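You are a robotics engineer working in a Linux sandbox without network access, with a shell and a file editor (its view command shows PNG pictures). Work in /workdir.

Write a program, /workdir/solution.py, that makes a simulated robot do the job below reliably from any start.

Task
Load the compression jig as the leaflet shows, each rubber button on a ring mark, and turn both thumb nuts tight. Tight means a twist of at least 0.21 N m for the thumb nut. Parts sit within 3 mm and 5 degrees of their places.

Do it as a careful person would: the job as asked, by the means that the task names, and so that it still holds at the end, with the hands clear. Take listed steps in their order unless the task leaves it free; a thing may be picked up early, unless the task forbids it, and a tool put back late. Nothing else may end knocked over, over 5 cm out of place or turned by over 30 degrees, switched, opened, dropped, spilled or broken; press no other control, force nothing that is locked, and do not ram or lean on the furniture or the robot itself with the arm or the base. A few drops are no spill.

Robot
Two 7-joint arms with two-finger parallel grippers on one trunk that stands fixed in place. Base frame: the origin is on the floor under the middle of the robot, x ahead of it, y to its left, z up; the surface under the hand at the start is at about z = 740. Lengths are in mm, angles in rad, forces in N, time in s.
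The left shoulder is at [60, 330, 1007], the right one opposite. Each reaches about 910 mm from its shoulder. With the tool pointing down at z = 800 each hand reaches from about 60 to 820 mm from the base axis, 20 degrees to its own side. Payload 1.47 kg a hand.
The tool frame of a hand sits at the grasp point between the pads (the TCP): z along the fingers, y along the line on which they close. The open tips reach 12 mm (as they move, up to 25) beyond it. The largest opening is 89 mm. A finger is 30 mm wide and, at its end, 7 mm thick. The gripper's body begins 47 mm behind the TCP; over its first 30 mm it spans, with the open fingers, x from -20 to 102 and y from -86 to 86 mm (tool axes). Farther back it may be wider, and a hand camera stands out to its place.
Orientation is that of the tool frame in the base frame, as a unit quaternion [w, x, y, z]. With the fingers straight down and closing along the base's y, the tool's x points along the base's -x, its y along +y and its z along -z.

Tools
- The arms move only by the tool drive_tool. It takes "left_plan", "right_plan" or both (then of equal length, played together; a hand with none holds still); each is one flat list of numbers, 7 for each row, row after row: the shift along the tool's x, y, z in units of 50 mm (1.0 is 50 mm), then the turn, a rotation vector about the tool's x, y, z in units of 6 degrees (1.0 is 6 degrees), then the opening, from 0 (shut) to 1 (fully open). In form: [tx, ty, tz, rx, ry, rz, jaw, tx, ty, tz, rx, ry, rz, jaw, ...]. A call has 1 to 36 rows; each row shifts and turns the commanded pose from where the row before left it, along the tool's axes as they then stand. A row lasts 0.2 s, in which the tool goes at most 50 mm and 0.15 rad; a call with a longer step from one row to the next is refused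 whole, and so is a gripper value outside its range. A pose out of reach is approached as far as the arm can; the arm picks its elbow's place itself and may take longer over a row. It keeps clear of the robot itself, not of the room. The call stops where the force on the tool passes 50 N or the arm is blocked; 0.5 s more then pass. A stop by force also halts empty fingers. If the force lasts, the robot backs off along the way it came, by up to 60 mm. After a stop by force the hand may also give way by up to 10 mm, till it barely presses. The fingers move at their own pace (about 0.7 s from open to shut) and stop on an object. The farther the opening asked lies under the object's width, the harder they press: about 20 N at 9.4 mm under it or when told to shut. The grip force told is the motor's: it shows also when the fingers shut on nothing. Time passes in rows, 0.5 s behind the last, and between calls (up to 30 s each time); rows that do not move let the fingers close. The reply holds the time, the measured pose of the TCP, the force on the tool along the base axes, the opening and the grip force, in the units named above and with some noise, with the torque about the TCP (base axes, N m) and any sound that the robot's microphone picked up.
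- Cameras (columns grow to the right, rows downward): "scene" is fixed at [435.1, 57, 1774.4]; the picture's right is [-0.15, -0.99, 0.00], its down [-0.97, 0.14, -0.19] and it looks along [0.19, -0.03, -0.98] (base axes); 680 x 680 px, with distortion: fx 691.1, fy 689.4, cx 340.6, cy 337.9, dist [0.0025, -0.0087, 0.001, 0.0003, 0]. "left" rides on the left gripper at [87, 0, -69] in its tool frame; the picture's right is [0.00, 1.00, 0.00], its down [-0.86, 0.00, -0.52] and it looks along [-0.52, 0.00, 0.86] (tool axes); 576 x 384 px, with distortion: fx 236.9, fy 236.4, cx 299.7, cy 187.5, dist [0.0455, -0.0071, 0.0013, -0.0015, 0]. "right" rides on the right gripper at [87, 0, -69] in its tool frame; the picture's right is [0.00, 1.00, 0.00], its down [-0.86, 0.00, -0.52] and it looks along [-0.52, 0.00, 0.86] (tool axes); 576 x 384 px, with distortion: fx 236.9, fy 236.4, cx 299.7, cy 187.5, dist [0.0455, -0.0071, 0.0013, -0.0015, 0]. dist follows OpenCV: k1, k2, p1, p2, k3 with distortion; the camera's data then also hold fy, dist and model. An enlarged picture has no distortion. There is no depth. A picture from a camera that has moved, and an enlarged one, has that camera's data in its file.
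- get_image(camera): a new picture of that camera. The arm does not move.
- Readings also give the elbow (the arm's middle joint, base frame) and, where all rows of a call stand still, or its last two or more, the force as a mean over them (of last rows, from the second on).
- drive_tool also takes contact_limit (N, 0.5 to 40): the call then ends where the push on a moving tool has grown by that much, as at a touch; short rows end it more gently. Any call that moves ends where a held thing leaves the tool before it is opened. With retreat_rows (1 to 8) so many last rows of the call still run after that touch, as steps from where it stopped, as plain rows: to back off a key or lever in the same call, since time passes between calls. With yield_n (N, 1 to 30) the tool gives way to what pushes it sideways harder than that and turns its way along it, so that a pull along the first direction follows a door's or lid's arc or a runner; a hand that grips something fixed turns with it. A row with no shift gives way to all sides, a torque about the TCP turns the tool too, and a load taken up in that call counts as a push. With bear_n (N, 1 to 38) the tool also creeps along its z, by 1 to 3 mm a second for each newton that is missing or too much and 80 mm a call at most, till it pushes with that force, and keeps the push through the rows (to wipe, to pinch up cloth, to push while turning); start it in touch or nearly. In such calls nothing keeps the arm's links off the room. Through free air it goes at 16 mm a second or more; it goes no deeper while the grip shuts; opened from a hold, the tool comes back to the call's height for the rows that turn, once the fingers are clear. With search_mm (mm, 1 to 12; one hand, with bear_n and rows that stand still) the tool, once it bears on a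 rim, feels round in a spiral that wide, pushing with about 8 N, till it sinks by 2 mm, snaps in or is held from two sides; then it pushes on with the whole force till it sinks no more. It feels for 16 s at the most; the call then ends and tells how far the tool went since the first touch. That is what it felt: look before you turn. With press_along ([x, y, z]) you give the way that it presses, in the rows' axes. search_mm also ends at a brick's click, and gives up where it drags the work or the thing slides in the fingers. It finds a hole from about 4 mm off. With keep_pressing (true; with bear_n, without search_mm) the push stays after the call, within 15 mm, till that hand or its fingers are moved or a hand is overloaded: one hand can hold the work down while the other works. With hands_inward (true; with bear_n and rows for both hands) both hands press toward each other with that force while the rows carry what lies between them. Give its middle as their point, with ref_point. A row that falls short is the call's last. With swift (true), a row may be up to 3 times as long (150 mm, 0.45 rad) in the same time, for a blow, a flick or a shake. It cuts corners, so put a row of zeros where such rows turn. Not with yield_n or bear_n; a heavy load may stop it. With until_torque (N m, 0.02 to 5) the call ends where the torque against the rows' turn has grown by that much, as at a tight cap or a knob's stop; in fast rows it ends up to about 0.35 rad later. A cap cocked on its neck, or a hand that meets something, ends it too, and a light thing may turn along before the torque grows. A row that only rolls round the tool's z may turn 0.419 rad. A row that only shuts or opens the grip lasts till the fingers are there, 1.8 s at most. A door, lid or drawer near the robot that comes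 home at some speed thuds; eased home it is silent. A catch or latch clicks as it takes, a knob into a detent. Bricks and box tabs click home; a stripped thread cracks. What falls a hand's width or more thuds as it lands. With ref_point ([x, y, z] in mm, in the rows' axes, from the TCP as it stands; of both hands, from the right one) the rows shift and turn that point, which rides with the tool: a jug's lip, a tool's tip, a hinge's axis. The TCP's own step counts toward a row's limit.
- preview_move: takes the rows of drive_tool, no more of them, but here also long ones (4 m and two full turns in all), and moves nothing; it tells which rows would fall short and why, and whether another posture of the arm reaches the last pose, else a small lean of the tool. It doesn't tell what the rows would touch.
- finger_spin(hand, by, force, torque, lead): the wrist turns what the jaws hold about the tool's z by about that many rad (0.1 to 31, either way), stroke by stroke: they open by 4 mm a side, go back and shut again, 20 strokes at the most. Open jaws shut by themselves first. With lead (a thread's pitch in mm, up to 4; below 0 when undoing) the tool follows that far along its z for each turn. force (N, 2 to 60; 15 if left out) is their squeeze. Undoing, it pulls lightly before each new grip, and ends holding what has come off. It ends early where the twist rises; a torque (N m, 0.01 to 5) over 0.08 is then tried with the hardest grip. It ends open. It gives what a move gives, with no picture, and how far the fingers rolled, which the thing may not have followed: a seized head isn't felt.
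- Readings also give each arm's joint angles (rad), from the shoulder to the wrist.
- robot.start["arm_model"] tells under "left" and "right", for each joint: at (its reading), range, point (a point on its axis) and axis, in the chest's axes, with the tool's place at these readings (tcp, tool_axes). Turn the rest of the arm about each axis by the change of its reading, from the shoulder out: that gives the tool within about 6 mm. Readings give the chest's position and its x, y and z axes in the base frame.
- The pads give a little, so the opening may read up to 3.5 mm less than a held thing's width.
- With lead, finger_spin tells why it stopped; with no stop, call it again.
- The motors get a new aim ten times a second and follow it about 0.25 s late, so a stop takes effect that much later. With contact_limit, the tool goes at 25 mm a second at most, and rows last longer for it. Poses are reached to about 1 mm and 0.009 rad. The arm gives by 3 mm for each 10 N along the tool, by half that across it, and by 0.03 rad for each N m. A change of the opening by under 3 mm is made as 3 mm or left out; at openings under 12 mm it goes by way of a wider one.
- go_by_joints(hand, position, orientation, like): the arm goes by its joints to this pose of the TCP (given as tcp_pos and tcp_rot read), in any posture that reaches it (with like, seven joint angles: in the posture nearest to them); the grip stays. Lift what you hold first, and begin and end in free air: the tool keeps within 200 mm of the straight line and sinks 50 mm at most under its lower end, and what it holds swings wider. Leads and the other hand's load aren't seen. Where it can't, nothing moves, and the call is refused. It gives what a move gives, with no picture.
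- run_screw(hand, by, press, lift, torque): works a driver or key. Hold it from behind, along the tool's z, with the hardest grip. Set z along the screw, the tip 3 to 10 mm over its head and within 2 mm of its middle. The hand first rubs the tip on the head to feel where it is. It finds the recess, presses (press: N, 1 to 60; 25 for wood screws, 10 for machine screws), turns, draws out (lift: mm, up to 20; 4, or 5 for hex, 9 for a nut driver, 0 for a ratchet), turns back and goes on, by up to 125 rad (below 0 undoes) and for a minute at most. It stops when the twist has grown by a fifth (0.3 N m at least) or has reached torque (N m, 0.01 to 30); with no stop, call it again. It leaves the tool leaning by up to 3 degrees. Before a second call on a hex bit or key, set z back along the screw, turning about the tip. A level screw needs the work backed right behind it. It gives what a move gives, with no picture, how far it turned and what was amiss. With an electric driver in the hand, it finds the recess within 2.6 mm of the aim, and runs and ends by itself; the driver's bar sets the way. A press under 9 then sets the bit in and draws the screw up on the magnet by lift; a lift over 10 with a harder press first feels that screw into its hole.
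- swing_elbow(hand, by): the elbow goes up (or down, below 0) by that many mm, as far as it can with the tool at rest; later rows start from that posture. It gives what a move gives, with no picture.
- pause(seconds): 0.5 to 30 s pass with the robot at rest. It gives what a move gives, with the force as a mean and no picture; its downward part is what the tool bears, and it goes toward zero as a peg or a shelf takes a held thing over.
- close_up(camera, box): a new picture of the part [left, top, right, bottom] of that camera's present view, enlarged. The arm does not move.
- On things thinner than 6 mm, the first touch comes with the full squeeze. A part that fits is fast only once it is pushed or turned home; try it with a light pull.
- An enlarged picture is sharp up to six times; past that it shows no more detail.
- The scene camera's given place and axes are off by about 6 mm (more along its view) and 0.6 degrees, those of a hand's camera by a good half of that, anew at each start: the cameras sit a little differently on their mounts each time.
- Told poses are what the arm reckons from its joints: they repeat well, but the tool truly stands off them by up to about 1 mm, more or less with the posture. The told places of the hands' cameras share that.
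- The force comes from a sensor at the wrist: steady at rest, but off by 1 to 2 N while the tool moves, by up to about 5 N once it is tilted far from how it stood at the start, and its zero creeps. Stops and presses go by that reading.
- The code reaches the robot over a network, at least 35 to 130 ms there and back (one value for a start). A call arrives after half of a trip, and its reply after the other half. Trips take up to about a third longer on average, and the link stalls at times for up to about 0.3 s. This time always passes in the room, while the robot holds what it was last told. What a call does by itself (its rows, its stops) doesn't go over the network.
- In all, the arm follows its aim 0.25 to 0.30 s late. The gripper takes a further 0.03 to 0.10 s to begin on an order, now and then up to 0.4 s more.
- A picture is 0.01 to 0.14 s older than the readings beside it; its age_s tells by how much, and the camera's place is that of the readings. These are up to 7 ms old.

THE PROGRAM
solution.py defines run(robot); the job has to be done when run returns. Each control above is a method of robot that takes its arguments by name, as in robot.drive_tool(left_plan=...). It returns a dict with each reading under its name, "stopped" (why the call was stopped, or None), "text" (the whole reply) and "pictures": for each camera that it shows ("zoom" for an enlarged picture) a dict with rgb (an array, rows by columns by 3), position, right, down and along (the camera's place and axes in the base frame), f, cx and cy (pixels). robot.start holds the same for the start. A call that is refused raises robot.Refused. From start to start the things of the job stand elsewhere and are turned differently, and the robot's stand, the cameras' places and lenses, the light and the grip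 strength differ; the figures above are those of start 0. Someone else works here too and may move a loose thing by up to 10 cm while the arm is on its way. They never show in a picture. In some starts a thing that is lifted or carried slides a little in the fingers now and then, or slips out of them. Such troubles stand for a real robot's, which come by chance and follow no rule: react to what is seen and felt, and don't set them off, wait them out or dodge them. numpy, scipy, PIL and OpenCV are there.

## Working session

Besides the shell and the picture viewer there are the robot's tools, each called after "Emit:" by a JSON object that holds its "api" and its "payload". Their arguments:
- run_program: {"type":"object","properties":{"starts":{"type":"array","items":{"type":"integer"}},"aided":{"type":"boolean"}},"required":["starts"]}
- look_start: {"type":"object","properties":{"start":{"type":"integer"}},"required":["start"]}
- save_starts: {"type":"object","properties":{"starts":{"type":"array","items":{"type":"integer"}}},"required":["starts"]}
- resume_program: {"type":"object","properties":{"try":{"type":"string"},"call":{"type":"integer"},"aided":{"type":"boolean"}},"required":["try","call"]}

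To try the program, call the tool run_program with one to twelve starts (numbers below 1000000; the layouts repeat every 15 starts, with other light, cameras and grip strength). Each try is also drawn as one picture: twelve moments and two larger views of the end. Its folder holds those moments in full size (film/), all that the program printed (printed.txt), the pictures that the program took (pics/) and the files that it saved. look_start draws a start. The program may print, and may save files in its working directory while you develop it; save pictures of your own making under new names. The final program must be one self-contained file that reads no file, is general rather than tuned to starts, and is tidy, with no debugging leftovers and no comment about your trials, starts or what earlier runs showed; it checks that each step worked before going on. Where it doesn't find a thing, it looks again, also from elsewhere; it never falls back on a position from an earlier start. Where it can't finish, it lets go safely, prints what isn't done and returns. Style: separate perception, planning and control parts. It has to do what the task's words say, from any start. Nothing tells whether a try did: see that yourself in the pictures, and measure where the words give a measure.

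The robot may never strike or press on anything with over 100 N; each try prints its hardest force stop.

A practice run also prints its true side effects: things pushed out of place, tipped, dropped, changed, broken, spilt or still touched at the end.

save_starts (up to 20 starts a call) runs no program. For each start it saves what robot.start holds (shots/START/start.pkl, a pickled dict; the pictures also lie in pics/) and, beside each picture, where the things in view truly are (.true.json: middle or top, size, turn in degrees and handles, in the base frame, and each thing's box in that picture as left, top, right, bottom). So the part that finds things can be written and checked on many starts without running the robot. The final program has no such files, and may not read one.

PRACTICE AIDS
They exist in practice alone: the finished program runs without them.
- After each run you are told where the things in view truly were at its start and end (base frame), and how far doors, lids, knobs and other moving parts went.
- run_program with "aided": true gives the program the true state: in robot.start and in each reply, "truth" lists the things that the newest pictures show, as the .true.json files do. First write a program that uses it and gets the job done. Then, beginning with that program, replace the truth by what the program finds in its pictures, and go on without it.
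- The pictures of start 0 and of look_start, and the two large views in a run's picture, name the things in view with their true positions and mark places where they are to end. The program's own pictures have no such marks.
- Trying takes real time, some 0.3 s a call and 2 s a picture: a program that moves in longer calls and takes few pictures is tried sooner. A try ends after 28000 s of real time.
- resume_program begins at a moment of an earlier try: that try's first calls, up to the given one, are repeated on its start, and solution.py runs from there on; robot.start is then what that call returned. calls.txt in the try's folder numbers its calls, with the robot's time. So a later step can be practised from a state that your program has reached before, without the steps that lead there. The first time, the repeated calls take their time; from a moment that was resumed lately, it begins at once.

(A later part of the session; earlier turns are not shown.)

```bash
cd /workdir; cat src/a_head.py src/b_view.py
```

```text
"""Load the compression jig as its leaflet shows and tighten both thumb nuts.

The file has four parts: perception (pictures to poses), planning (poses to
postures and paths), control (postures to robot calls) and the job itself.
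Lengths are in mm and forces in N; headings and leans are in degrees.
"""
from dataclasses import dataclass, field, replace

import cv2
import numpy as np
from scipy import ndimage
from scipy.optimize import least_squares
from scipy.spatial.transform import Rotation

# ---------------------------------------------------------------------------
# The kit and the robot
# ---------------------------------------------------------------------------

LAYERS = ("black", "red", "green")      # the leaflet's order, from the base up
TABLE = 740.0
UP = np.array([0.0, 0.0, 1.0])


@dataclass(frozen=True)
class Shape:
    """Size of a round part; face and bore are the radii of its flat top."""
    radius: float
    height: float
    face: float
    bore: float = 0.0


BUTTON = Shape(14.5, 12.5, 14.3)
SHAPES = {"black": BUTTON, "red": BUTTON, "green": BUTTON,
          "spacer": Shape(12.0, 9.4, 11.4, 6.2),
          "nut": Shape(15.0, 17.0, 14.2, 5.25)}
KIT = {"black": 3, "red": 3, "green": 3, "spacer": 6, "nut": 2, "plate": 3}

BASE_SIZE = (200.0, 76.0, 16.0)
PLATE_SIZE = (180.0, 46.0, 8.0)
LAYER_HEIGHT = BUTTON.height + PLATE_SIZE[2]
RACK_HEIGHT = 14.0
MARK_RADIUS = 16.2
MARKS = (-38.0, 0.0, 38.0)              # along the base or a plate
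STUDS = (-72.0, 72.0)
STUD_RADIUS = 5.0
STUD_LENGTH = 73.5                      # above the base's top
PLATE_BORE = 6.0


def height_of(kind):
    return PLATE_SIZE[2] if kind == "plate" else SHAPES[kind].height


def width_of(kind):
    return PLATE_SIZE[1] if kind == "plate" else 2 * SHAPES[kind].radius


def tip_length(opening):
    """How far the fingers reach beyond the TCP; they swing on links."""
    return 25.1 - 56.0 + np.sqrt(56.0 ** 2 - ((opening - 17.0) / 2) ** 2)


def unit(degrees):
    """Level unit vector with this bearing."""
    angle = np.radians(degrees)
    return np.array([np.cos(angle), np.sin(angle), 0.0])


def bearing(vector):
    return float(np.degrees(np.arctan2(vector[1], vector[0])))


def wrap(degrees, period=360.0):
    return (degrees + period / 2) % period - period / 2


def apart(a, b):
    """Level distance between two points."""
    return float(np.hypot(a[0] - b[0], a[1] - b[1]))


def at_height(point, z):
    return np.array([point[0], point[1], z], float)


def turn(vector):
    return Rotation.from_rotvec(vector).as_matrix()


def turn_vector(matrix):
    return Rotation.from_matrix(matrix).as_rotvec()


@dataclass(frozen=True, eq=False)
class Pose:
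    """A place and the axes (as columns) of a frame."""
    p: np.ndarray
    R: np.ndarray = field(default_factory=lambda: np.eye(3))

    @staticmethod
    def level(point, yaw=0.0):
        return Pose(np.array(point, float), turn(UP * np.radians(yaw)))

    @property
    def yaw(self):
        return bearing(self.R[:, 0])

    @property
    def tilt(self):
        return float(np.degrees(np.arccos(np.clip(self.R[2, 2], -1, 1))))

    def __matmul__(self, other):
        return Pose(self.p + self.R @ other.p, self.R @ other.R)

    def inverse(self):
        return Pose(-self.R.T @ self.p, self.R.T)

    def shifted(self, shift):
        return Pose(self.p + shift, self.R)

    def turned(self, degrees):
        return Pose(self.p, turn(UP * np.radians(degrees)) @ self.R)

    def to_world(self, points):
        return self.p + np.asarray(points, float) @ self.R.T

    def to_local(self, points):
        return (np.asarray(points, float) - self.p) @ self.R

    def along(self, distance, above=0.0):
        return self.to_world([distance, 0.0, above])


@dataclass(eq=False)
class Thing:
    """A part as it was last seen; its pose is the middle of its top face."""
    kind: str
    pose: Pose
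    score: float = 1.0

    @property
    def p(self):
        return self.pose.p

    @property
    def floor(self):
        return self.p[2] - height_of(self.kind)


# ---------------------------------------------------------------------------
# Perception
# ---------------------------------------------------------------------------

class View:
    """A picture and its camera, corrected by the error of the camera's mount."""

    def __init__(self, picture, mount=np.zeros(6)):
        self.rgb = picture["rgb"].astype(np.float32)
        left, _, right = np.linalg.svd(np.array([picture[k] for k in ("right", "down", "along")], float).T)
        self.told = Pose(np.array(picture["position"], float), left @ right)
        self.focal = np.array([picture["f"], picture.get("fy", picture["f"])], float)
        self.centre = np.array([picture["cx"], picture["cy"]], float) - 0.5
        self.dist = np.array(picture.get("dist", np.zeros(5)), float)
        self.mount = mount
        self.stand_at(self.told)

    def stand_at(self, told):
        self.told, self.camera = told, told @ Pose(self.mount[:3], turn(self.mount[3:]))
        return self

    def project(self, points):
        local = self.camera.to_local(points)
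        depth = np.maximum(local[..., 2], 1e-3)
        x, y = np.clip(local[..., 0] / depth, -2, 2), np.clip(local[..., 1] / depth, -2, 2)
        k1, k2, p1, p2, k3 = self.dist
        r2 = x * x + y * y
        gain = 1 + r2 * (k1 + r2 * (k2 + r2 * k3))
        bent = (x * gain + 2 * p1 * x * y + p2 * (r2 + 2 * x * x),
                y * gain + 2 * p2 * x * y + p1 * (r2 + 2 * y * y))
        return np.stack(bent, -1) * self.focal + self.centre

    def sample(self, points):
        """Colours at a two-dimensional array of points; NaN where they are not in sight."""
        pixels = self.project(points).astype(np.float32)
        return cv2.remap(self.rgb, pixels[..., 0], pixels[..., 1], cv2.INTER_LINEAR,
                         borderValue=(np.nan,) * 3)

    def hide(self, solids):
        """Blank what these convex solids, given by their corners, cover."""
        mask = np.zeros(self.rgb.shape[:2], np.uint8)
        for corners in solids:
            cv2.fillConvexPoly(mask, cv2.convexHull(np.round(self.project(corners)).astype(np.int32)), 1)
        self.rgb[mask > 0] = np.nan

    def lift(self, point, z):
        """The point at height z on the line of sight through a point."""
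        ray = point - self.camera.p
        return self.camera.p + ray * (z - self.camera.p[2]) / ray[2]

    def pixel_size(self, point):
        return float(self.camera.to_local(point)[2] / self.focal[0])


class Mosaic(View):
    """Several enlarged pictures from one place, read as one."""

    def __init__(self, pictures, mount):
        super().__init__(pictures[0], mount)
        self.others = [View(picture, mount) for picture in pictures[1:]]

    def sample(self, points):
        colours = super().sample(points)
        for other in self.others:
            colours = np.where(np.isnan(colours), other.sample(points), colours)
        return colours


class Grid:
    """A level raster; rows run along x and columns along y."""

    def __init__(self, middle, half, step=1.0):
        self.middle, self.half, self.step = middle, half, step
        counts = np.round(np.broadcast_to(half, 2) / step).astype(int)
        self.corner = np.array(middle[:2], float) - counts * step
        self.shape = tuple(2 * counts + 1)

    def points(self, z):
        x, y = (self.corner[k] + self.step * np.arange(self.shape[k]) for k in (0, 1))
        return np.stack(np.broadcast_arrays(x[:, None], y[None, :], z), -1)

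    def point(self, cell, z):
        return at_height(self.corner + self.step * np.array(cell), z)

    def read(self, image, points):
        cells = np.round((np.asarray(points)[..., :2] - self.corner) / self.step).astype(int)
        cells = np.clip(cells, 0, np.array(self.shape) - 1)
        return image[cells[..., 0], cells[..., 1]]

    def offsets(self, radius):
        n = int(np.ceil(radius / self.step))
        return np.mgrid[-n:n + 1, -n:n + 1] * self.step

    def band_mean(self, image, inner, outer):
        """For each cell, the mean of the image over a band round it."""
        distance = np.hypot(*self.offsets(outer))
        kernel = ((distance >= inner) & (distance <= outer)).astype(np.float32)
        return cv2.filter2D(image.astype(np.float32), -1, kernel / kernel.sum())

    def circle_score(self, edges, radius):
        """For each cell, how well the edges run along a circle round it (1 at best)."""
        dx, dy = self.offsets(radius + 2 * self.step)
        band = np.exp(-0.5 * ((np.hypot(dx, dy) - radius) / (0.6 * self.step)) ** 2)
        kernel = band / band.sum() * np.exp(2j * np.arctan2(dy, dx))
        return sum(cv2.filter2D(part(edges).astype(np.float32), -1, part(kernel).astype(np.float32))
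                   for part in (np.real, np.imag))

    def peaks(self, score, least, spacing):
        """Cells where the score has a local peak, the best first."""
        size = 2 * int(spacing / self.step) + 1
        cells = np.argwhere((score >= least) & (score == ndimage.maximum_filter(score, size)))
        kept = []
        for cell in sorted(map(tuple, cells), key=lambda c: -score[c]):
            if all(apart(cell, other) * self.step > spacing for other in kept):
                kept.append(cell)
        return kept


def tone(rgb):
    """Brightness on a scale where a step's size does not depend on the exposure."""
    return np.log(np.maximum(rgb, 0) + 12.0)


def slopes(image, sigma):
    return [ndimage.gaussian_filter(image, (sigma, sigma, 0), order=order, truncate=2.5)
            for order in ((1, 0, 0), (0, 1, 0))]


def edge_field(rgb, sigma=0.8, faint=0.02):
    """Edge directions as complex numbers of twice their angle, of length near 1 on any clear edge."""
    gx, gy = slopes(tone(rgb), sigma)
    doubled = ((gx + 1j * gy) ** 2).mean(-1)
    return np.nan_to_num(doubled) / np.nan_to_num((gx ** 2 + gy ** 2).mean(-1) + faint ** 2, nan=1.0)


def line_field(rgb, sigma=1.0, faint=0.01):
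    """The same for thin dark lines."""
    grey = tone(rgb).mean(-1) - tone(np.nanmedian(rgb))
    xx, xy, yy = (ndimage.gaussian_filter(grey, sigma, order=order, truncate=3)
                  for order in ((2, 0), (1, 1), (0, 2)))
    doubled = np.nan_to_num(xx - yy + 2j * xy)
    return doubled / (abs(doubled) + faint) * (xx + yy > 0)


def bench_colour(view, middle, half=170.0):
    """The prevailing colour of the bench round a place."""
    colours = view.sample(Grid(middle, half, 4.0).points(TABLE)).reshape(-1, 3)
    colours = colours[np.isfinite(colours[:, 0])]
    if len(colours) < 20:
        return np.full(3, 128.0)
    grey = colours.mean(1)
    return np.maximum(np.median(colours[grey >= np.percentile(grey, 40)], axis=0), 1.0)


def colour_masks(rgb, white):
    """Where each coloured kind of part shows, given the bench's colour."""
    r, g, b = np.moveaxis(np.nan_to_num(rgb / white, nan=1.0), -1, 0)
    green = (g > 1.3 * r) & (g > 1.08 * b)
    red = (r > 1.75 * g) & (b > 0.55 * g)
    brass = (b < 0.78 * g) & (r > 0.92 * g) & (r < 1.75 * g) & (r - b > 0.11)
    black = (np.maximum(np.maximum(r, g), b) < 0.40) & (np.ptp([r, g, b], axis=0) < 0.11) & ~(green | red)
    glare = np.nan_to_num(rgb[..., 0]) > 246
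    return {"black": black, "red": red, "green": green, "nut": brass | glare & ~red}


def find_kind(view, grid, kind, floor, white, strictness=1.0):
    """Round parts of one kind that stand at the height floor, the clearest first."""
    shape = SHAPES[kind]
    top = floor + shape.height
    rgb = view.sample(grid.points(top))
    edges = edge_field(rgb)
    rim = np.maximum(grid.circle_score(edges, shape.radius - 0.3), 0)
    if kind == "spacer":
        score, least = np.sqrt(rim * np.maximum(grid.circle_score(edges, shape.bore), 0)), 0.6
    else:
        filled = grid.band_mean(colour_masks(rgb, white)[kind], shape.bore and shape.bore + 3, shape.radius - 1)
        score, least = filled ** 3 * np.sqrt(rim), 0.73
    return [Thing(kind, Pose(grid.point(cell, top)), float(score[cell]))
            for cell in grid.peaks(score, least * strictness, 18)]


def find_round_parts(view, grid, floor, white, strictness=1.0):
    """Buttons, nuts and spacers that stand at the height floor."""
    found = []
    for kind in sorted(SHAPES, key=lambda kind: kind == "spacer"):
        found += [thing for thing in find_kind(view, grid, kind, floor, white, strictness)
                  if all(apart(thing.p, other.p) > 18 for other in found)]
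    return found


def find_marked_bars(view, grid, z):
    """The base and the plates, by their rows of three ring marks at about the height z."""
    rgb = view.sample(grid.points(z))
    rings = grid.circle_score(line_field(rgb), MARK_RADIUS)
    holes = ndimage.maximum_filter(grid.circle_score(edge_field(rgb), PLATE_BORE), 5)
    marks = [grid.point(cell, z) for cell in grid.peaks(rings, 0.2, 15)]
    rows = []
    for i, first in enumerate(marks):
        for last in marks[:i]:
            pose = Pose.level((first + last) / 2, bearing(last - first) % 180)
            if abs(apart(first, last) - 2 * MARKS[2]) < 4:
                score = min(grid.read(rings, pose.along(mark)) for mark in MARKS)
                bored = min(grid.read(holes, pose.along(stud)) for stud in STUDS)
                rows.append(Thing("plate" if bored > 0.45 else "base", pose, float(score)))
    found = []
    for row in sorted(rows, key=lambda thing: -thing.score):
        if row.score > 0.2 and all(apart(row.p, other.p) > 44 for other in found):
            found.append(row)
    return found


def bare_bench(rgb, white):
    """The bench's free surface: the largest smooth patch of its colour."""
    gx, gy = slopes(tone(rgb), 1.2)
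    relative = cv2.blur(np.nan_to_num(rgb), (5, 5)) / white
    grey = relative.mean(-1)
    plain = (np.hypot(gx.mean(-1), gy.mean(-1)) < 0.022) & (np.ptp(relative, axis=-1) < 0.09 * grey)
    labels, count = ndimage.label(ndimage.binary_opening(plain & (grey > 0.6) & (grey < 1.25), iterations=3))
    sizes = np.bincount(labels.ravel(), minlength=2)[1:]
    return labels == 1 + sizes.argmax()



@dataclass
class Survey:
    """What one look at the bench shows."""
    grid: Grid
    bare: np.ndarray
    things: list


def survey_bench(view, grid):
    """The base, the plates and the round parts on the bench, the clearest first."""
    rgb = view.sample(grid.points(TABLE))
    white = bench_colour(view, grid.middle, grid.half)
    bare = bare_bench(rgb, white)
    open_ground = grid.band_mean(bare, 22, 44)
    parts = [part for part in find_round_parts(view, grid, TABLE, white) if grid.read(open_ground, part.p) > 0.12]
    bars = find_marked_bars(view, grid, TABLE + RACK_HEIGHT + PLATE_SIZE[2] - 3)
    for bar in bars:
        z = TABLE + (BASE_SIZE[2] if bar.kind == "base" else RACK_HEIGHT + PLATE_SIZE[2])
        bar.pose = Pose(view.lift(bar.p, z), bar.pose.R)
    return Survey(grid, bare, sorted(parts + bars, key=lambda thing: -thing.score))
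```

```bash
cd /workdir; cat src/c_fit.py src/e_ctrl.py
```

```text
@dataclass(frozen=True)
class Circle:
    """A circle on a part's top: a drawn "line", the "rim" of a face or a "bore" in it."""
    along: float
    radius: float
    look: str


MARK_CIRCLES = tuple(Circle(mark, MARK_RADIUS, "line") for mark in MARKS)
PLATE_CIRCLES = MARK_CIRCLES + tuple(Circle(stud, PLATE_BORE, "bore") for stud in STUDS)


def face_circles(kind):
    shape = SHAPES[kind]
    rim = (Circle(0.0, shape.face, "rim"),)
    return rim + (Circle(0.0, shape.bore, "bore"),) if shape.bore else rim


def arc(centre, radius, first=0.0, last=360.0, count=72):
    return np.asarray(centre, float) + radius * np.array([unit(a) for a in np.linspace(first, last, count)])


def summit(before, top, after):
    """Where a peak lies between three samples of it, from the middle one."""
    return 0.5 * (before - after) / min(before - 2 * top + after, -1e-9)


def match_outline(view, middle, curves, reach, step, field_of=edge_field):
    """Slide curves (point lists round the level middle) to where the picture's edges follow them.

    Returns the middle's best place and the score there.
    """
    flat = [np.array([view.lift(point, middle[2]) for point in curve]) - middle for curve in curves]
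    size = max(abs(curve[:, :2]).max() for curve in flat) + 4 * step
    half = int(np.ceil(size / step))
    kernel = np.zeros((2 * half + 1,) * 2, complex)
    for curve in flat:
        tangents = np.gradient(curve[:, 0] + 1j * curve[:, 1])
        cells = np.round(curve[:, :2] / step).astype(int) + half
        np.add.at(kernel, tuple(cells.T), -(tangents / abs(tangents)) ** 2 / sum(map(len, flat)))
    grid = Grid(middle, (half + int(reach / step)) * step, step)
    edges = field_of(view.sample(grid.points(middle[2])))
    score = sum(cv2.matchTemplate(part(edges).astype(np.float32), part(kernel).astype(np.float32), cv2.TM_CCORR)
                for part in (np.real, np.imag))
    score = ndimage.gaussian_filter(score, 0.8)
    cell = np.unravel_index(score.argmax(), score.shape)
    around = np.pad(score, 1, mode="edge")[cell[0]:cell[0] + 3, cell[1]:cell[1] + 3]
    between = [summit(*around[:, 1]), summit(*around[1])]
    return grid.point(np.add(cell, between) + half, middle[2]), float(score[cell])


def trace_circle(view, pose, circle, span, count=60):
    """Lines of sight (camera axes) to a circle's points, and the share of it that is in sight."""
    pixel = view.pixel_size(pose.along(circle.along))
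    step = pixel / 2
    offsets = np.arange(-span - 3 * pixel, span + 3 * pixel, step)
    offsets = offsets[::-1] if circle.look == "bore" else offsets
    spokes = arc(np.zeros(3), 1.0, 0, 360, 3 * count + 1)[:-1]
    points = pose.to_world([circle.along, 0, 0] + spokes[:, None] * (circle.radius + offsets)[:, None])
    profile = tone(view.sample(points)).reshape(count, 3, -1, 3).mean(1)
    if circle.look == "line":
        width = max(0.3, 0.8 * pixel) / step
        grey = profile.mean(-1) - profile.mean(-1)[:, len(offsets) // 2, None]
        response = ndimage.gaussian_filter1d(grey, width, axis=1, order=2, truncate=3) * width ** 2
    else:
        response = np.linalg.norm(ndimage.gaussian_filter1d(profile, 2.0, axis=1, order=1, truncate=3), axis=-1)
    inside = abs(offsets) <= span
    seen = np.isfinite(response[:, inside]).all(1)
    if not seen.any():
        return np.zeros((0, 3)), 0.0
    noise = np.percentile(abs(response[seen][:, inside]), 20)
    rays = []
    for spoke in np.flatnonzero(seen):
        line = np.nan_to_num(response[spoke])
        least = max(0.025, 0.9 * line[inside].max()) if circle.look == "line" else \
            max(0.003, min(3.0 * noise, 0.9 * line[inside].max()), 0.15 * line[inside].max())
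        tops = np.flatnonzero(inside[1:-1] & (line[1:-1] > least) & (line[1:-1] >= line[:-2]) & (line[1:-1] > line[2:]))
        if len(tops):
            part = summit(*line[tops[0]:tops[0] + 3])
            row = points[3 * spoke + 1, tops[0] + 1:tops[0] + 3]
            rays.append(view.camera.to_local(row[0] + part * (row[1] - row[0])))
    return np.reshape(rays, (-1, 3)), float(seen.mean())


def circle_misses(camera, pose, circle, rays):
    """How far outside the circle each line of sight meets its plane."""
    eye = pose.to_local(camera.p)
    rays = rays @ camera.R.T @ pose.R
    hits = eye - rays * (eye[2] / rays[:, 2:])
    return np.hypot(hits[:, 0] - circle.along, hits[:, 1]) - circle.radius


def fit_circles(view, guess, circles, freedom, spans=(1.5, 0.7)):
    """Refine a pose by its circles; freedom is the spread along its x, y, z and of the turns about them.

    Returns the pose and the share of the circles' length that agrees with it.
    """
    spread = np.concatenate([freedom[:3], np.radians(freedom[3:])])
    scale = max(0.08, 0.3 * view.pixel_size(guess.p))

    def posed(x):
        change = x * spread
        return guess @ Pose(change[:3], turn(change[3:]))

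    def misses(x):
        return np.concatenate([circle_misses(view.camera, posed(x), circle, rays) for circle, rays in traced])

    def cost(x):
        scaled = misses(x) / scale
        return np.concatenate([0.5 * np.sign(scaled) * np.sqrt(np.log1p(scaled ** 2)), x])

    x = np.zeros(6)
    for span in spans:
        traced = [(circle, trace_circle(view, posed(x), circle, max(span, 5 * scale))[0]) for circle in circles]
        if sum(len(rays) for _, rays in traced) < 12:
            return guess, 0.0
        x = least_squares(cost, x, diff_step=1e-4, max_nfev=40).x
    return posed(x), float((abs(misses(x)) < 2.5 * scale).sum() / (60 * len(circles)))


def locate_marks(view, guess, reach, turns=(0.0,), freedom=(3, 3, 3, 0, 0, 3), circles=MARK_CIRCLES):
    """The pose of the base's or a plate's top from its ring marks, sought round a guess."""
    step = max(0.35, 0.8 * view.pixel_size(guess.p))
    tries = []
    for angle in turns:
        pose = guess.turned(angle)
        curves = [pose.to_world(arc([circle.along, 0, 0], circle.radius, count=120))
                  for circle in circles if circle.look == "line"]
        middle, score = match_outline(view, pose.p, curves, reach, step, line_field)
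        tries.append((score, Pose(middle, pose.R)))
    best = max(tries, key=lambda entry: entry[0])[1]
    return fit_circles(view, best, circles, np.array(freedom, float), (2.2, 1.2, 0.7))


def locate_stud(view, guess, shank, reach=2.5):
    """The middle of a stud's end, by its chamfer and by the sides of this length of its shank."""
    away = bearing(guess - view.camera.p)
    curves = [arc(guess, STUD_RADIUS - 1.04), arc(guess - UP, STUD_RADIUS - 0.04)]
    curves += [guess + STUD_RADIUS * unit(away + side) - UP * np.linspace(1, shank, 24)[:, None] for side in (-90, 90)]
    step = max(0.08, view.pixel_size(guess))
    return match_outline(view, guess, curves, reach, step, lambda rgb: edge_field(rgb, 1.0, 0.012))


def jig_outline(jig, level):
    """The base's edges, the ends of its top plate and the ends of its studs."""
    def edge(start, end):
        return jig.to_world(np.linspace(start, end, int(np.linalg.norm(np.subtract(end, start)) / 0.7)))

    x, y = BASE_SIZE[0] / 2 - 0.8, BASE_SIZE[1] / 2 - 0.3
    curves = [edge((-x, side * y, 0), (x, side * y, 0)) for side in (-1, 1)]
    x, y = (PLATE_SIZE[0] / 2, PLATE_SIZE[1] / 2) if level else (x, y)
    z = level * LAYER_HEIGHT
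    curves += [edge((side * x, -y, z), (side * x, y, z)) for side in (-1, 1)]
    return curves + [arc(jig.along(stud, STUD_LENGTH - 0.5), STUD_RADIUS - 0.2, count=45) for stud in STUDS]


def locate_jig(view, guess, level, reach=12.0):
    """The base's pose, seen from above, and how clearly its outline shows. Bare stud ends make it exact."""
    step = 1.5 * max(0.4, view.pixel_size(guess.p))
    tries = []
    for angle in np.arange(-5, 5.1, 1.0):
        pose = guess.turned(angle)
        middle, score = match_outline(view, pose.p, jig_outline(pose, level), reach, step)
        tries.append((Pose(middle, pose.R), score))
    jig, score = max(tries, key=lambda entry: entry[1])
    (right, right_score), (left, left_score) = (locate_stud(view, jig.along(stud, STUD_LENGTH), 10, 5) for stud in STUDS)
    if min(right_score, left_score) > 0.3 and abs(apart(right, left) - 2 * STUDS[1]) < 3.0:
        jig = Pose.level(at_height((right + left) / 2, jig.p[2]), bearing(left - right))
    return jig, score


def locate_round_part(view, kind, guess, reach, freedom):
    """The pose of a round part's top face, sought round a guess, and how clearly its outline shows."""
    shape = SHAPES[kind]
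    away = bearing(guess.p - view.camera.p)
    curves = [guess.to_world(arc(np.zeros(3), circle.radius)) for circle in face_circles(kind)]
    if not shape.bore:
        curves.append(arc(guess.p - guess.R[:, 2] * shape.height, shape.radius, away + 100, away + 260, 32))
    middle, score = match_outline(view, guess.p, curves, reach, max(0.25, 0.8 * view.pixel_size(guess.p)))
    return fit_circles(view, Pose(middle, guess.R), face_circles(kind), np.array(freedom, float))[0], score


def spacer_score(view, top):
    """How clearly a spacer shows that sits on a stud with its top's middle here."""
    shape = SHAPES["spacer"]
    return match_outline(view, top, [arc(top, shape.radius - 0.2)], 3.0, 0.8 * view.pixel_size(top))[1]


def nut_shows(view, foot, white):
    """Whether a nut sits on the stud that comes out of the top plate here."""
    found = find_kind(view, Grid(foot, 40, 0.7), "nut", foot[2] + 4, white, 0.75)
    return any(apart(nut.p, foot) < 10 for nut in found)


def pad_edges(tool, opening):
    """The ends of two straight edges of each finger's pad: the one across its tip and the one up its back."""
    tip, gap = tip_length(opening) - 1.75, opening / 2 - 0.5
    return [tool.to_world([(x, side * gap, z) for x, z in ends]) for side in (-1, 1)
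            for ends in (((5, tip), (-11, tip)), ((-13.65, tip - 6), (-13.65, tip - 34)))]


def trace_pad(view, tool, edge):
    """Lines of sight (camera axes) to where the dark finger ends, along one edge of its pad."""
    inward = -np.sign(tool.to_local(edge[0])[1]) * tool.R[:, 1]
    points = np.linspace(*edge, 14)[:, None] + np.arange(-7, 7, 0.15)[:, None] * inward
    rises = np.nan_to_num(ndimage.gaussian_filter1d(view.sample(points).mean(-1), 2.5, axis=1, order=1))
    tops = rises[:, 1:-1].argmax(1) + 1
    return view.camera.to_local([row[top] + summit(*rise[top - 1:top + 2]) * (row[1] - row[0])
                                 for row, rise, top in zip(points, rises, tops)])


def edge_misses(camera, edge, rays):
    """How far each line of sight passes from a straight edge."""
    normals = np.cross(rays @ camera.R.T, edge[1] - edge[0])
    return normals @ (edge[0] - camera.p) / np.linalg.norm(normals, axis=1)


def calibrate_mount(sightings, opening):
    """The error of a hand camera's mount, from views of its own fingers and of the base's marks.

    Each sighting is (view, the tool's pose, the base's pose). Returns the error, the base's pose and the misfit.
    """
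    marks = [(view, circle, trace_circle(view, base, circle, 1.0)[0])
             for view, _, base in sightings for circle in MARK_CIRCLES]
    pads = [(view, edge, trace_pad(view, tool, edge)) for view, tool, _ in sightings for edge in pad_edges(tool, opening)]
    start = sightings[0][2]
    spread = np.array([5, 5, 6, 0.007, 0.007, 0.007, 50, 50, 0.7, 20])

    def unpack(x):
        x = x * spread
        return x[:6], Pose.level(at_height(start.p, TABLE + BASE_SIZE[2]) + x[6:9], start.yaw + x[9])

    def misses(x):
        mount, base = unpack(x)
        lens = Pose(mount[:3], turn(mount[3:]))
        return (np.concatenate([circle_misses(view.told @ lens, base, circle, rays) for view, circle, rays in marks]),
                np.concatenate([edge_misses(view.told @ lens, edge, rays) for view, edge, rays in pads]))

    def cost(x):
        of_marks, of_pads = misses(x)
        return np.concatenate([0.25 * of_marks, 0.4 * np.sign(of_pads) * np.sqrt(2 * np.hypot(1, of_pads / 0.15) - 2), x])

    x = least_squares(cost, np.zeros(10)).x
    return (*unpack(x), max(float(np.median(abs(miss))) for miss in misses(x)))


# ---------------------------------------------------------------------------
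# Control
# ---------------------------------------------------------------------------

SIDE_GIVE = 0.15                        # mm that the arm gives sideways for each newton


class Setback(Exception):
    """A step did not work out; the job looks again and retries."""


class Link:
    """The robot, with its newest readings."""

    def __init__(self, robot):
        self.robot = robot
        self.readings = robot.start
        self.lenses = robot.start["pictures"]

    def call(self, name, **arguments):
        try:
            reply = getattr(self.robot, name)(**arguments)
        except self.robot.Refused as refusal:
            raise Setback(f"{name} was refused: {refusal}") from refusal
        if "left_tcp_pos" in reply:
            self.readings = reply
        return reply

    def drive(self, plans, **options):
        """Play rows for one hand or both; tells whether they ran to their end."""
        length = max(map(len, plans.values()))
        for first in range(0, length, 36):
            chunks = {}
            for side, rows in plans.items():
                padded = rows + [[0.0] * 6 + rows[-1][6:]] * (length - len(rows))
                chunks[side + "_plan"] = [float(value) for row in padded[first:first + 36] for value in row]
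            if self.call("drive_tool", **chunks, **options)["stopped"]:
                return False
        return True

    def picture(self, camera):
        return self.call("get_image", camera=camera)["pictures"][camera]

    def close_up(self, camera, whole, points):
        """An enlarged picture of the points, given a view of the camera's whole picture."""
        pixels = whole.project(points)
        size = np.array(whole.rgb.shape[1::-1], float)
        half = size * np.clip((np.ptp(pixels, axis=0) / size).max(), 1 / 6, 1.0) / 2
        middle = np.clip((pixels.min(0) + pixels.max(0)) / 2, half, size - half)
        box = np.clip([*(middle - half), *(middle + half)], 0, [*size, *size])
        return self.call("close_up", camera=camera, box=[float(value) for value in box])["pictures"]["zoom"]


class Hand:
    """One arm with its gripper and its camera."""

    def __init__(self, link, side):
        self.link, self.side = link, side
        self.opening = WIDE_OPEN
        self.held = None                # the thing in the jaws, in the tool's frame
        self.mount = np.zeros(6)
        self.white = None               # the bench's colour in this camera
        self.calibrated = False
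        self.lens = self.pose.inverse() @ View(link.lenses[side]).told

    def reading(self, name):
        return self.link.readings[f"{self.side}_{name}"]

    @property
    def pose(self):
        w, x, y, z = self.reading("tcp_rot")
        return Pose(np.array(self.reading("tcp_pos"), float), Rotation.from_quat([x, y, z, w]).as_matrix())

    @property
    def stance(self):
        """The present stance, its heading counted the way the wrist is wound."""
        pose = self.pose
        wound = np.degrees(self.reading("joint angles")[6]) * (1 if self.side == "left" else -1)
        rough = outward(self.side, pose.p) + wound
        heading = rough + wrap(bearing(pose.R[:, 1]) + 90 - rough)
        return Stance(pose.p, heading, float(np.degrees(np.arcsin(pose.R[2, 0]))))

    @property
    def width(self):
        return self.reading("gripper_width")

    @property
    def force(self):
        return np.array(self.reading("force"), float)

    @property
    def load(self):
        """The held thing in the room."""
        return Thing(self.held.kind, self.pose @ self.held.pose)

    @property
    def boxes(self):
        if self.held:
            return np.concatenate([hand_boxes(self.width), held_boxes(self.held)])
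        return np.concatenate([hand_boxes(self.width), hand_boxes(self.opening)])

    def grips(self, width):
        return self.opening == 0 and -4.0 < self.width - width < 2.5

    def check_hold(self):
        if self.held and not self.grips(width_of(self.held.kind)):
            raise Setback(f"the {self.held.kind} part has left the {self.side} hand")

    def still_rows(self, count):
        return [[0.0] * 6 + [self.opening / WIDE_OPEN]] * count

    def rows(self, stances, step):
        """Rows that lead from the present pose through the stances, at most step mm each."""
        way = [self.stance] + list(stances)
        lengths = [max(np.linalg.norm(b.p - a.p) / step, np.hypot(b.heading - a.heading, b.lean - a.lean) / 7.5, 1e-6)
                   for a, b in zip(way, way[1:])]
        marks = np.concatenate([[0], np.cumsum(lengths)])
        rows, last = [], self.pose
        for mark in np.linspace(0, marks[-1], int(np.ceil(marks[-1])) + 1)[1:]:
            leg = min(np.searchsorted(marks, mark) - 1, len(lengths) - 1)
            pose = way[leg].toward(way[leg + 1], (mark - marks[leg]) / lengths[leg]).pose
            change = last.inverse() @ pose
            rows.append([*(change.p / 50), *(np.degrees(turn_vector(change.R)) / 6), self.opening / WIDE_OPEN])
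            last = pose
        return rows

    def shift_rows(self, shift, step):
        count = int(np.ceil(np.linalg.norm(shift) / step)) or 1
        return [[*(self.pose.R.T @ shift / count / 50), 0, 0, 0, self.opening / WIDE_OPEN]] * count

    def follow(self, stances, step=36.0):
        """Go through the stances in free air, and come to rest."""
        finished = self.link.drive({self.side: self.rows(stances, step) + self.still_rows(2)})
        self.check_hold()
        if not finished or np.linalg.norm(self.pose.p - stances[-1].p) > 8:
            raise Setback(f"the {self.side} hand did not get to its place")

    def rise(self, height, step=16.0):
        self.follow([within_reach(self.side, self.stance.shifted(UP * height), 2.0)], step)

    def feel_to(self, place, step, limit):
        """Go to a place until something pushes back; tells how far above it the tool ends."""
        self.link.drive({self.side: self.shift_rows(place - self.pose.p, step)}, contact_limit=limit)
        self.check_hold()
        return self.pose.p[2] - place[2]

    def slide_down(self, z, free_force):
        """Lower a part along the studs to the tool's height z, easing off what presses it sideways."""
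        for _ in range(5):
            push = at_height(self.force - free_force, 0.0)
            ease = SIDE_GIVE * push if np.linalg.norm(push) > 2.0 else 0.0
            before = self.pose.p[2] - z
            left = self.feel_to(at_height(self.pose.p + ease, z), 4.0 if before > 12 else 2.0, 5.0)
            if left < 1.5 or before - left < 1.0:
                break
        return left

    def set_opening(self, opening):
        self.opening = opening
        self.link.drive({self.side: self.still_rows(1)})

    def let_go(self):
        kind, self.held = self.held.kind, None
        self.set_opening(open_for(kind))

    def view(self, points=None):
        """A view from the hand's camera, placed by the tool's reading; enlarged round the points, if given."""
        told = self.pose @ self.lens
        if points is None:
            picture = self.link.picture(self.side)
        else:
            picture = self.link.close_up(self.side, View(self.link.lenses[self.side], self.mount).stand_at(told), points)
        view = View(picture, self.mount)
        return view.stand_at(Pose(told.p, view.told.R))

    def look(self, points=None):
        """The same with the fingers blanked."""
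        view = self.view(points)
        view.hide(finger_solids(self.pose, self.width, 1.2 if self.calibrated else 5.0))
        return view
```

```bash
cd /workdir; cat src/d_plan.py
```

```text
# ---------------------------------------------------------------------------
# Planning
# ---------------------------------------------------------------------------

SHOULDERS = {"left": np.array([60.0, 330.0, 1007.0]), "right": np.array([60.0, -330.0, 1007.0])}
ARM_SPAN = 649.0                        # shoulder to wrist, stretched
WRIST_BACK, WRIST_ASIDE = 247.0, 76.0   # the wrist's place, seen from the TCP
WIDE_OPEN = 89.0
FINGER_WIDTH = 30.0
CAMERA_AT = np.array([87.0, 0.0, -69.0])
CAMERA_SLANT = 31.2                     # of its view against the fingers
WRIST_TURN = 120.0                      # either way from straight outward
CROSS_REACH = 520.0                     # sideways from the shoulder
LEANS = tuple(np.arange(0.0, 33.0, 4.0))
PLATE_DRAWS = (0.0, 6.0, 12.0, 18.0)
JAW_PLAY = 5.0                          # between an open finger and the part
LEAST_MARGIN, NUT_MARGIN = 5.0, 8.0     # of the arm's reach
LEAST_ROOM, FAIR_ROOM, AMPLE_ROOM = 1.5, 4.0, 8.0


@dataclass(frozen=True, eq=False)
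class Stance:
    """A tool pose with the jaws level: the camera's side faces the heading, and the fingers lean that way."""
    p: np.ndarray
    heading: float
    lean: float

    @property
    def pose(self):
        ahead, lean = unit(self.heading), np.radians(self.lean)
        x = ahead * np.cos(lean) + UP * np.sin(lean)
        z = ahead * np.sin(lean) - UP * np.cos(lean)
        return Pose(self.p, np.column_stack([x, unit(self.heading - 90), z]))

    def shifted(self, shift):
        return replace(self, p=self.p + shift)

    def toward(self, other, share):
        return Stance(*(a + share * (b - a) for a, b in
                        ((self.p, other.p), (self.heading, other.heading), (self.lean, other.lean))))


def outward(side, point):
    """The bearing of a point from a shoulder."""
    return bearing(point - SHOULDERS[side])


def reach_margin(side, stance):
    """How far the arm is from being stretched."""
    axis = stance.pose.R[:, 2]
    line = stance.p - WRIST_BACK * axis - SHOULDERS[side]
    along = line @ axis
    return ARM_SPAN - float(np.hypot(np.linalg.norm(line - along * axis) - WRIST_ASIDE, along))


def within_reach(side, stance, margin=5.0):
    """The stance, drawn toward the shoulder as far as the arm needs."""
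    while reach_margin(side, stance) < margin and apart(stance.p, SHOULDERS[side]) > 300:
        stance = stance.shifted(-2.0 * unit(outward(side, stance.p)))
    return stance


def hand_boxes(opening):
    """The hand as boxes (low corner, high corner) in the tool's frame."""
    tip, gap = tip_length(opening), opening / 2
    finger = [((-15, gap, tip - 44), (15, gap + 7, tip)),
              ((-10, gap, tip - 44), (10, gap + 14, tip - 7)),
              ((-15, gap, -36), (15, gap + 30, tip - 40)),
              ((-15, gap, -80), (15, gap + 52, -30))]
    mirrored = [((x0, -y1, z0), (x1, -y0, z1)) for (x0, y0, z0), (x1, y1, z1) in finger]
    body = [((-22, -50, -80), (22, 50, -47)), ((-38, -52, -200), (38, 52, -80)),
            ((-58, -18, -124), (-30, 18, -80)), ((30, -16, -130), (112, 16, -65))]
    return np.array(finger + mirrored + body, float)


def finger_solids(tool, opening, margin):
    """Corners of the fingers and their links, as they stand before the hand's camera."""
    tip, gap = tip_length(opening), opening / 2 - margin
    wide = 15.0 + margin
    outlines = [[(gap, tip + margin), (gap + 7 + 2 * margin, tip + margin), (gap, tip - 44), (gap + 9, tip - 44)],
                [(gap + 5, tip - 7), (gap + 15 + 2 * margin, tip - 7), (gap, -45), (gap + 19 + 2 * margin, tip - 42)],
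                [(gap, tip - 42), (gap + 19 + 2 * margin, tip - 40), (gap + 56, -45), (gap - 2, -45)]]
    return [tool.to_world([(x, sign * y, z) for x in (-half, half) for y, z in outline])
            for outline, half in zip(outlines, (wide, wide - 4, wide)) for sign in (-1, 1)]


def held_boxes(held):
    """A held thing as boxes in the tool's frame."""
    half = width_of(held.kind) / 2
    cuts = np.linspace(-0.5, 0.5, 5) * PLATE_SIZE[0] if held.kind == "plate" else (-half, half)
    pieces = [held.pose.to_world([(x, y, z) for x in ends for y in (-half, half) for z in (0, -height_of(held.kind))])
              for ends in zip(cuts, cuts[1:])]
    return np.array([(corners.min(0), corners.max(0)) for corners in pieces])


def column(point, radius, low, high):
    """Points on an upright cylinder."""
    levels = np.linspace(high, low, int((high - low) / 6) + 2)
    return np.concatenate([arc(at_height(point, z), radius, count=int(radius) + 5) for z in levels])


def slab(pose, size):
    """Points on the top and the sides of a box whose top's middle has this pose."""
    x, y = (np.linspace(-side / 2, side / 2, int(side / 7) + 2) for side in size[:2])
    top = np.array([(a, b, 0.0) for a in x for b in y])
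    rim = top[(abs(top[:, 0]) == x[-1]) | (abs(top[:, 1]) == y[-1])]
    return pose.to_world(np.concatenate([top] + [rim - UP * z for z in np.arange(7.0, size[2], 7.0)]))


def outside_slab(pose, size, points):
    """Level distance of points from a box's outline; zero inside."""
    return np.linalg.norm(np.maximum(abs(pose.to_local(points)[..., :2]) - np.array(size[:2]) / 2, 0), axis=-1)


def outside_thing(thing, points):
    if thing.kind == "plate":
        return outside_slab(thing.pose, PLATE_SIZE, points)
    return np.linalg.norm((points - thing.p)[..., :2], axis=-1) - SHAPES[thing.kind].radius


def thing_points(thing):
    if thing.kind == "plate":
        return slab(thing.pose, (*PLATE_SIZE[:2], min(thing.p[2] - TABLE, 22.0)))
    return column(thing.p, SHAPES[thing.kind].radius, thing.floor + 4, thing.p[2])


def clearance(stance, boxes, points):
    """The least distance from the points to boxes in the tool's frame; below zero inside them."""
    local = stance.pose.to_local(points).astype(np.float32)
    low, high = boxes.astype(np.float32).transpose(1, 0, 2)
    local = local[((local > low.min(0) - 20) & (local < high.max(0) + 20)).all(1), None]
    if not len(local):
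        return 20.0
    beyond = np.maximum(low - local, local - high)
    squares = (np.maximum(beyond, 0) ** 2).sum(-1).min()
    return float(min(np.sqrt(squares), 20.0) if squares > 0 else beyond.max(-1).min())


def near(points, place, radius):
    return points[np.hypot(*(points[:, :2] - place[:2]).T) < radius]


@dataclass(frozen=True)
class Slot:
    """A part's place in the jig; level counts the plates under it."""
    kind: str
    level: int
    along: float = 0.0

    @property
    def side(self):
        return "left" if self.along > 0 else "right"


def spacer_slots(level):
    return [Slot("spacer", level, stud) for stud in STUDS]


def button_slots(level):
    return [Slot(LAYERS[level], level, mark) for mark in MARKS]


NUT_SLOTS = {"left": Slot("nut", len(LAYERS), STUDS[1]), "right": Slot("nut", len(LAYERS), STUDS[0])}


class Bench:
    """What is known of the bench: the jig, what is in it, and what lies about."""

    def __init__(self):
        self.jig = None                 # the base's top; its x axis runs from the right stud to the left
        self.filled = set()
        self.gaps = {}                  # between a nut and the top plate, by its slot
        self.loose = []
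        self.survey = None
        self.foreign = np.zeros((0, 3))
        self.mishaps = []               # (place, heading) of grips that failed

    @property
    def level(self):
        return sum(slot.kind == "plate" for slot in self.filled)

    def deck(self, level):
        return self.jig.shifted(UP * level * LAYER_HEIGHT)

    def seat(self, slot):
        """A part as it sits in its slot."""
        height = LAYER_HEIGHT if slot.kind == "plate" else height_of(slot.kind) + self.gaps.get(slot, 0.0)
        return Thing(slot.kind, Pose(self.deck(slot.level).along(slot.along, height), self.jig.R))

    def stud_end(self, along):
        return self.jig.along(along, STUD_LENGTH)

    def on_jig(self, thing):
        return outside_slab(self.jig, BASE_SIZE, thing.p) < 5

    def wanting(self, kind):
        """How many parts of a kind are not in the jig yet."""
        return KIT[kind] - sum(slot.kind == kind for slot in self.filled)

    def points(self, without=None):
        """Points on all that a hand has to keep clear of."""
        parts = [self.foreign] + [thing_points(thing) for thing in self.loose if thing is not without]
        if self.jig is not None:
            parts.append(slab(self.jig, BASE_SIZE))
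            parts += [column(end, STUD_RADIUS, self.jig.p[2], end[2]) for end in map(self.stud_end, STUDS)]
            parts += [thing_points(self.seat(slot)) for slot in self.filled]
        return np.concatenate(parts)

    def adopt(self, survey):
        """Take the loose parts from a survey; what else stands on the bench is taken to be tall."""
        self.survey = survey
        things = [thing for thing in self.loose if self.on_jig(thing) and thing.floor > TABLE + 5]
        things += [thing for thing in survey.things if not self.on_jig(thing)]
        self.loose = [thing for kind in KIT
                      for thing in [thing for thing in things if thing.kind == kind][:self.wanting(kind)]]
        if len(self.foreign):
            return
        ground = survey.grid.points(TABLE)
        unknown = np.maximum.accumulate(survey.bare, axis=0) & ~survey.bare
        unknown &= outside_slab(self.jig, BASE_SIZE, ground) > 22
        for thing in self.loose:
            unknown &= outside_thing(thing, ground) > (40 if thing.kind == "plate" else 14)
        depth = ndimage.distance_transform_edt(ndimage.binary_opening(unknown, iterations=8)) * survey.grid.step
        ground[..., 2] += np.minimum(1.7 * depth + 10, 140)
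        self.foreign = ground[::7, ::7][depth[::7, ::7] > 4]


def grasp_stance(thing, heading, lean, draw=0.0):
    """Where the tool holds a part, with its finger tips just clear of what the part stands on.

    With draw, the tool stands so much nearer to the robot, and the closing jaws draw the part there.
    """
    axes = Stance(np.zeros(3), heading, lean).pose.R
    if thing.kind == "plate":
        aside, depth = 0.0, PLATE_SIZE[2] + 1.0
    else:
        aside = min(7.0, 0.35 * lean)
        spare = 4.0 if thing.kind == "nut" else 1.6
        depth = height_of(thing.kind) - spare - (FINGER_WIDTH / 2 - aside) * np.sin(np.radians(lean))
    tip = thing.p - UP * depth + aside * axes[:, 0] - draw * np.sign(axes[0, 1]) * axes[:, 1]
    return Stance(tip - tip_length(width_of(thing.kind)) * axes[:, 2], heading, lean)


def carrying(held, top, heading):
    """The stance in which a held thing is level, with its top's middle at top."""
    normal = held.pose.R[:, 2]
    stance = Stance(np.zeros(3), heading, float(np.degrees(np.arctan2(normal[0], -normal[2]))))
    return stance.shifted(top - (stance.pose @ held.pose).p)


def camera_stance(side, target, heading, lean, distance, slant=CAMERA_SLANT - 8.0):
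    """A stance from which the hand's camera sees the target, clear of the fingers."""
    axes = Stance(np.zeros(3), heading, lean).pose.R
    sight = np.array([-np.sin(np.radians(slant)), 0.0, np.cos(np.radians(slant))])
    return within_reach(side, Stance(target - axes @ (CAMERA_AT + distance * sight), heading, lean), 10.0)


def route(side, start, goal, boxes, points):
    """Stances from start to goal, as low as the things under way allow."""
    count = int(max(apart(start.p, goal.p) / 14, abs(goal.heading - start.heading) / 4,
                    abs(goal.lean - start.lean) / 4)) + 2
    way = [start.toward(goal, share) for share in np.linspace(0, 1, count)]

    def raised(stance, z):
        return within_reach(side, replace(stance, p=at_height(stance.p, z)))

    heights = np.full(count, max(min(start.p[2], goal.p[2]), TABLE + 55))
    for k, stance in enumerate(way):
        while heights[k] < TABLE + 260 and clearance(raised(stance, heights[k]), boxes, points) < 14:
            heights[k] += 8
    heights = ndimage.maximum_filter1d(heights, 5, mode="nearest")
    heights[0], heights[-1] = max(heights[0], start.p[2]), max(heights[-1], goal.p[2])
    heights = (heights - 14.0 * abs(np.arange(count)[:, None] - np.arange(count))).max(1)
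    heights = np.minimum(np.maximum.accumulate(heights), np.maximum.accumulate(heights[::-1])[::-1])
    return [raised(stance, z) for stance, z in zip(way, heights)] + [goal]


@dataclass(frozen=True)
class Grip:
    heading: float
    draw: float
    room: float                         # between the hand and other things
    merit: float


@dataclass(frozen=True, eq=False)
class Move:
    """One hand takes a thing and puts it at a goal; the lean stays, so the thing stays level."""
    side: str
    lean: float
    thing: Thing
    goal: Thing
    take: Grip
    put: Grip

    @property
    def room(self):
        return min(self.take.room, self.put.room)

    @property
    def merit(self):
        return 2 * min(self.take.merit, self.put.merit) + self.take.merit + self.put.merit - 0.004 * self.lean ** 2


def open_for(kind, draw=0.0):
    return min(width_of(kind) + 2 * (JAW_PLAY + draw), WIDE_OPEN)


def best_grip(side, lean, draw, thing, points, rise, mishaps):
    """The best heading for a hand that comes down on a thing from rise above it; None if it can't reach."""
    boxes = hand_boxes(open_for(thing.kind, draw))
    ahead = outward(side, thing.p)
    if abs(thing.p[1] - SHOULDERS[side][1]) > CROSS_REACH:
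        return None
    best = None
    for heading in thing.pose.yaw + np.arange(-360, 361, 180 if thing.kind == "plate" else 10):
        if abs(heading - ahead) > WRIST_TURN:
            continue
        stance = grasp_stance(thing, heading, lean, draw)
        sweep = [stance.shifted(UP * z) for z in np.linspace(0, rise, int(rise / 28) + 2)]
        margin = min(reach_margin(side, sweep[0]), reach_margin(side, sweep[-1]))
        if margin < LEAST_MARGIN:
            continue
        failed = sum(apart(place, thing.p) < 12 and abs(heading - tried) < 25 for place, tried in mishaps)
        merit = 0.06 * min(margin, 22) - 0.008 * abs(heading - ahead) - 3.0 * failed - 0.08 * draw
        if best is None or merit + AMPLE_ROOM > best.merit:
            room = min(clearance(stance, boxes, points) for stance in sweep)
            if best is None or merit + min(room, AMPLE_ROOM) > best.merit:
                best = Grip(float(heading), draw, room, merit + min(room, AMPLE_ROOM))
    return best


def plan_move(bench, thing, goals, sides=tuple(SHOULDERS), leans=LEANS):
    """The best way to bring a thing to one of the goals, or None."""
    points = bench.points(without=thing)

    def gripper_of(target):
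        around = near(points[points[:, 2] > target.floor + 1], target.p, 170)
        over_jig = outside_slab(bench.jig, BASE_SIZE, target.p) == 0
        rise = bench.stud_end(0)[2] + 6 - target.floor if over_jig else 26.0
        return lambda side, lean, draw=0.0: best_grip(side, lean, draw, target, around, rise, bench.mishaps)

    taker, putters = gripper_of(thing), [gripper_of(goal) for goal in goals]
    moves = []
    for side in sides:
        for lean in leans:
            takes = (taker(side, lean, draw) for draw in (PLATE_DRAWS if thing.kind == "plate" else (0.0,)))
            take = next(filter(None, takes), None)
            puts = [putter(side, lean) for putter in putters] if take else []
            moves += [Move(side, lean, thing, goal, take, put) for goal, put in zip(goals, puts) if put]
    return max(moves, key=lambda move: move.merit, default=None)


def plan_filling(bench, slot):
    """A move that brings a part straight to a slot, or None."""
    seat = bench.seat(slot)
    parts = [thing for thing in bench.loose if thing.kind == slot.kind]
    if slot.kind in LAYERS:             # the slots that are hardest to reach come first, so they get the choice
        parts.sort(key=lambda thing: (thing.floor < TABLE + 5, -apart(thing.p, SHOULDERS["right"])))
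    else:
        parts.sort(key=lambda thing: apart(thing.p, seat.p))
    moves = []
    for thing in parts:
        if slot.kind == "nut":
            move = plan_move(bench, thing, [seat], [slot.side], [0.0])
        else:
            move = plan_move(bench, thing, [seat])
        if move and move.room > FAIR_ROOM:
            return move
        moves += [move] if move and move.room > LEAST_ROOM else []
    return max(moves, key=lambda move: move.room, default=None)


def free_spots(bench, thing, side, lane=()):
    """Open places near a thing where it can stand, out of the jig's lane and in a hand's upright reach."""
    survey = bench.survey
    ground = survey.grid.points(TABLE)
    covered = np.min([outside_thing(other, ground) for other in bench.loose if other.kind != "plate"], axis=0) < 10
    open_ground = ndimage.distance_transform_edt(np.pad(survey.bare | covered, 1))[1:-1, 1:-1] * survey.grid.step
    spots, room = ground[::8, ::8].reshape(-1, 3), open_ground[::8, ::8].ravel() - 4
    for other in bench.loose:
        room = np.minimum(room, outside_thing(other, spots)) if other is not thing else room
    for pose in (bench.jig, *lane):
        room = np.minimum(room, outside_slab(pose, BASE_SIZE, spots) - 8)
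    span = np.linalg.norm((spots - SHOULDERS[side])[:, :2], axis=1)
    way = np.linalg.norm((spots - thing.p)[:, :2], axis=1)
    merit = np.where((room > 26) & (span < 690) & (span > 430) & (way > 25), np.minimum(room, 44) - 0.06 * way, -np.inf)
    chosen = []
    for k in np.argsort(-merit)[:150]:
        if np.isfinite(merit[k]) and len(chosen) < 2 and all(apart(spots[k], other.p) > 50 for other in chosen):
            chosen.append(Thing(thing.kind, Pose(spots[k] + UP * height_of(thing.kind))))
    return chosen


def plan_aside(bench, things, side_of, lane=()):
    """A move that sets one of the things down on open ground, or None."""
    moves = []
    for thing in things:
        move = plan_move(bench, thing, free_spots(bench, thing, side_of(thing), lane))
        if move and move.room > FAIR_ROOM:
            return move
        moves += [move] if move and move.room > LEAST_ROOM else []
    return max(moves, key=lambda move: move.room, default=None)


def nut_margin(jig):
    """How well each hand reaches upright over its stud with a nut."""
    rise = STUD_LENGTH + height_of("nut") + 16
    return min(reach_margin(side, Stance(jig.along(slot.along, rise), 0.0, 0.0)) for side, slot in NUT_SLOTS.items())


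def plan_drag(bench):
    """The shortest shift of the jig that brings both studs into upright reach."""
    plates = [thing_points(thing) for thing in bench.loose if thing.kind == "plate"]
    plates = np.concatenate(plates + [bench.foreign])
    for distance in np.arange(0.0, 200.0):
        shifts = [distance * unit(way) for way in range(150, 211, 3)]
        shifts = [shift for shift in shifts if nut_margin(bench.jig.shifted(shift)) >= NUT_MARGIN]
        if shifts:
            return max(shifts, key=lambda shift: nut_margin(bench.jig.shifted(shift))
                       + min(outside_slab(bench.jig.shifted(shift), BASE_SIZE, plates).min(initial=12), 12))
    return np.zeros(3)


def lane_of(jig, shift):
    return [jig.shifted(share * shift) for share in np.linspace(0, 1, 5)]


def in_lane(bench, lane):
    return [thing for thing in bench.loose if thing.kind != "plate"
            and min(outside_slab(pose, BASE_SIZE, thing.p) for pose in lane[1:]) < SHAPES[thing.kind].radius + 9]


def stud_stance(bench, side):
    """Where a hand holds its stud, low down, to draw the jig along."""
    heading = outward(side, bench.jig.p) + (-10.0 if side == "left" else 10.0)
    axes = Stance(np.zeros(3), heading, 22.0).pose.R
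    tip = bench.jig.along(NUT_SLOTS[side].along, 38.0) + 4 * axes[:, 0]
    return Stance(tip - tip_length(2 * STUD_RADIUS) * axes[:, 2], heading, 22.0)
```

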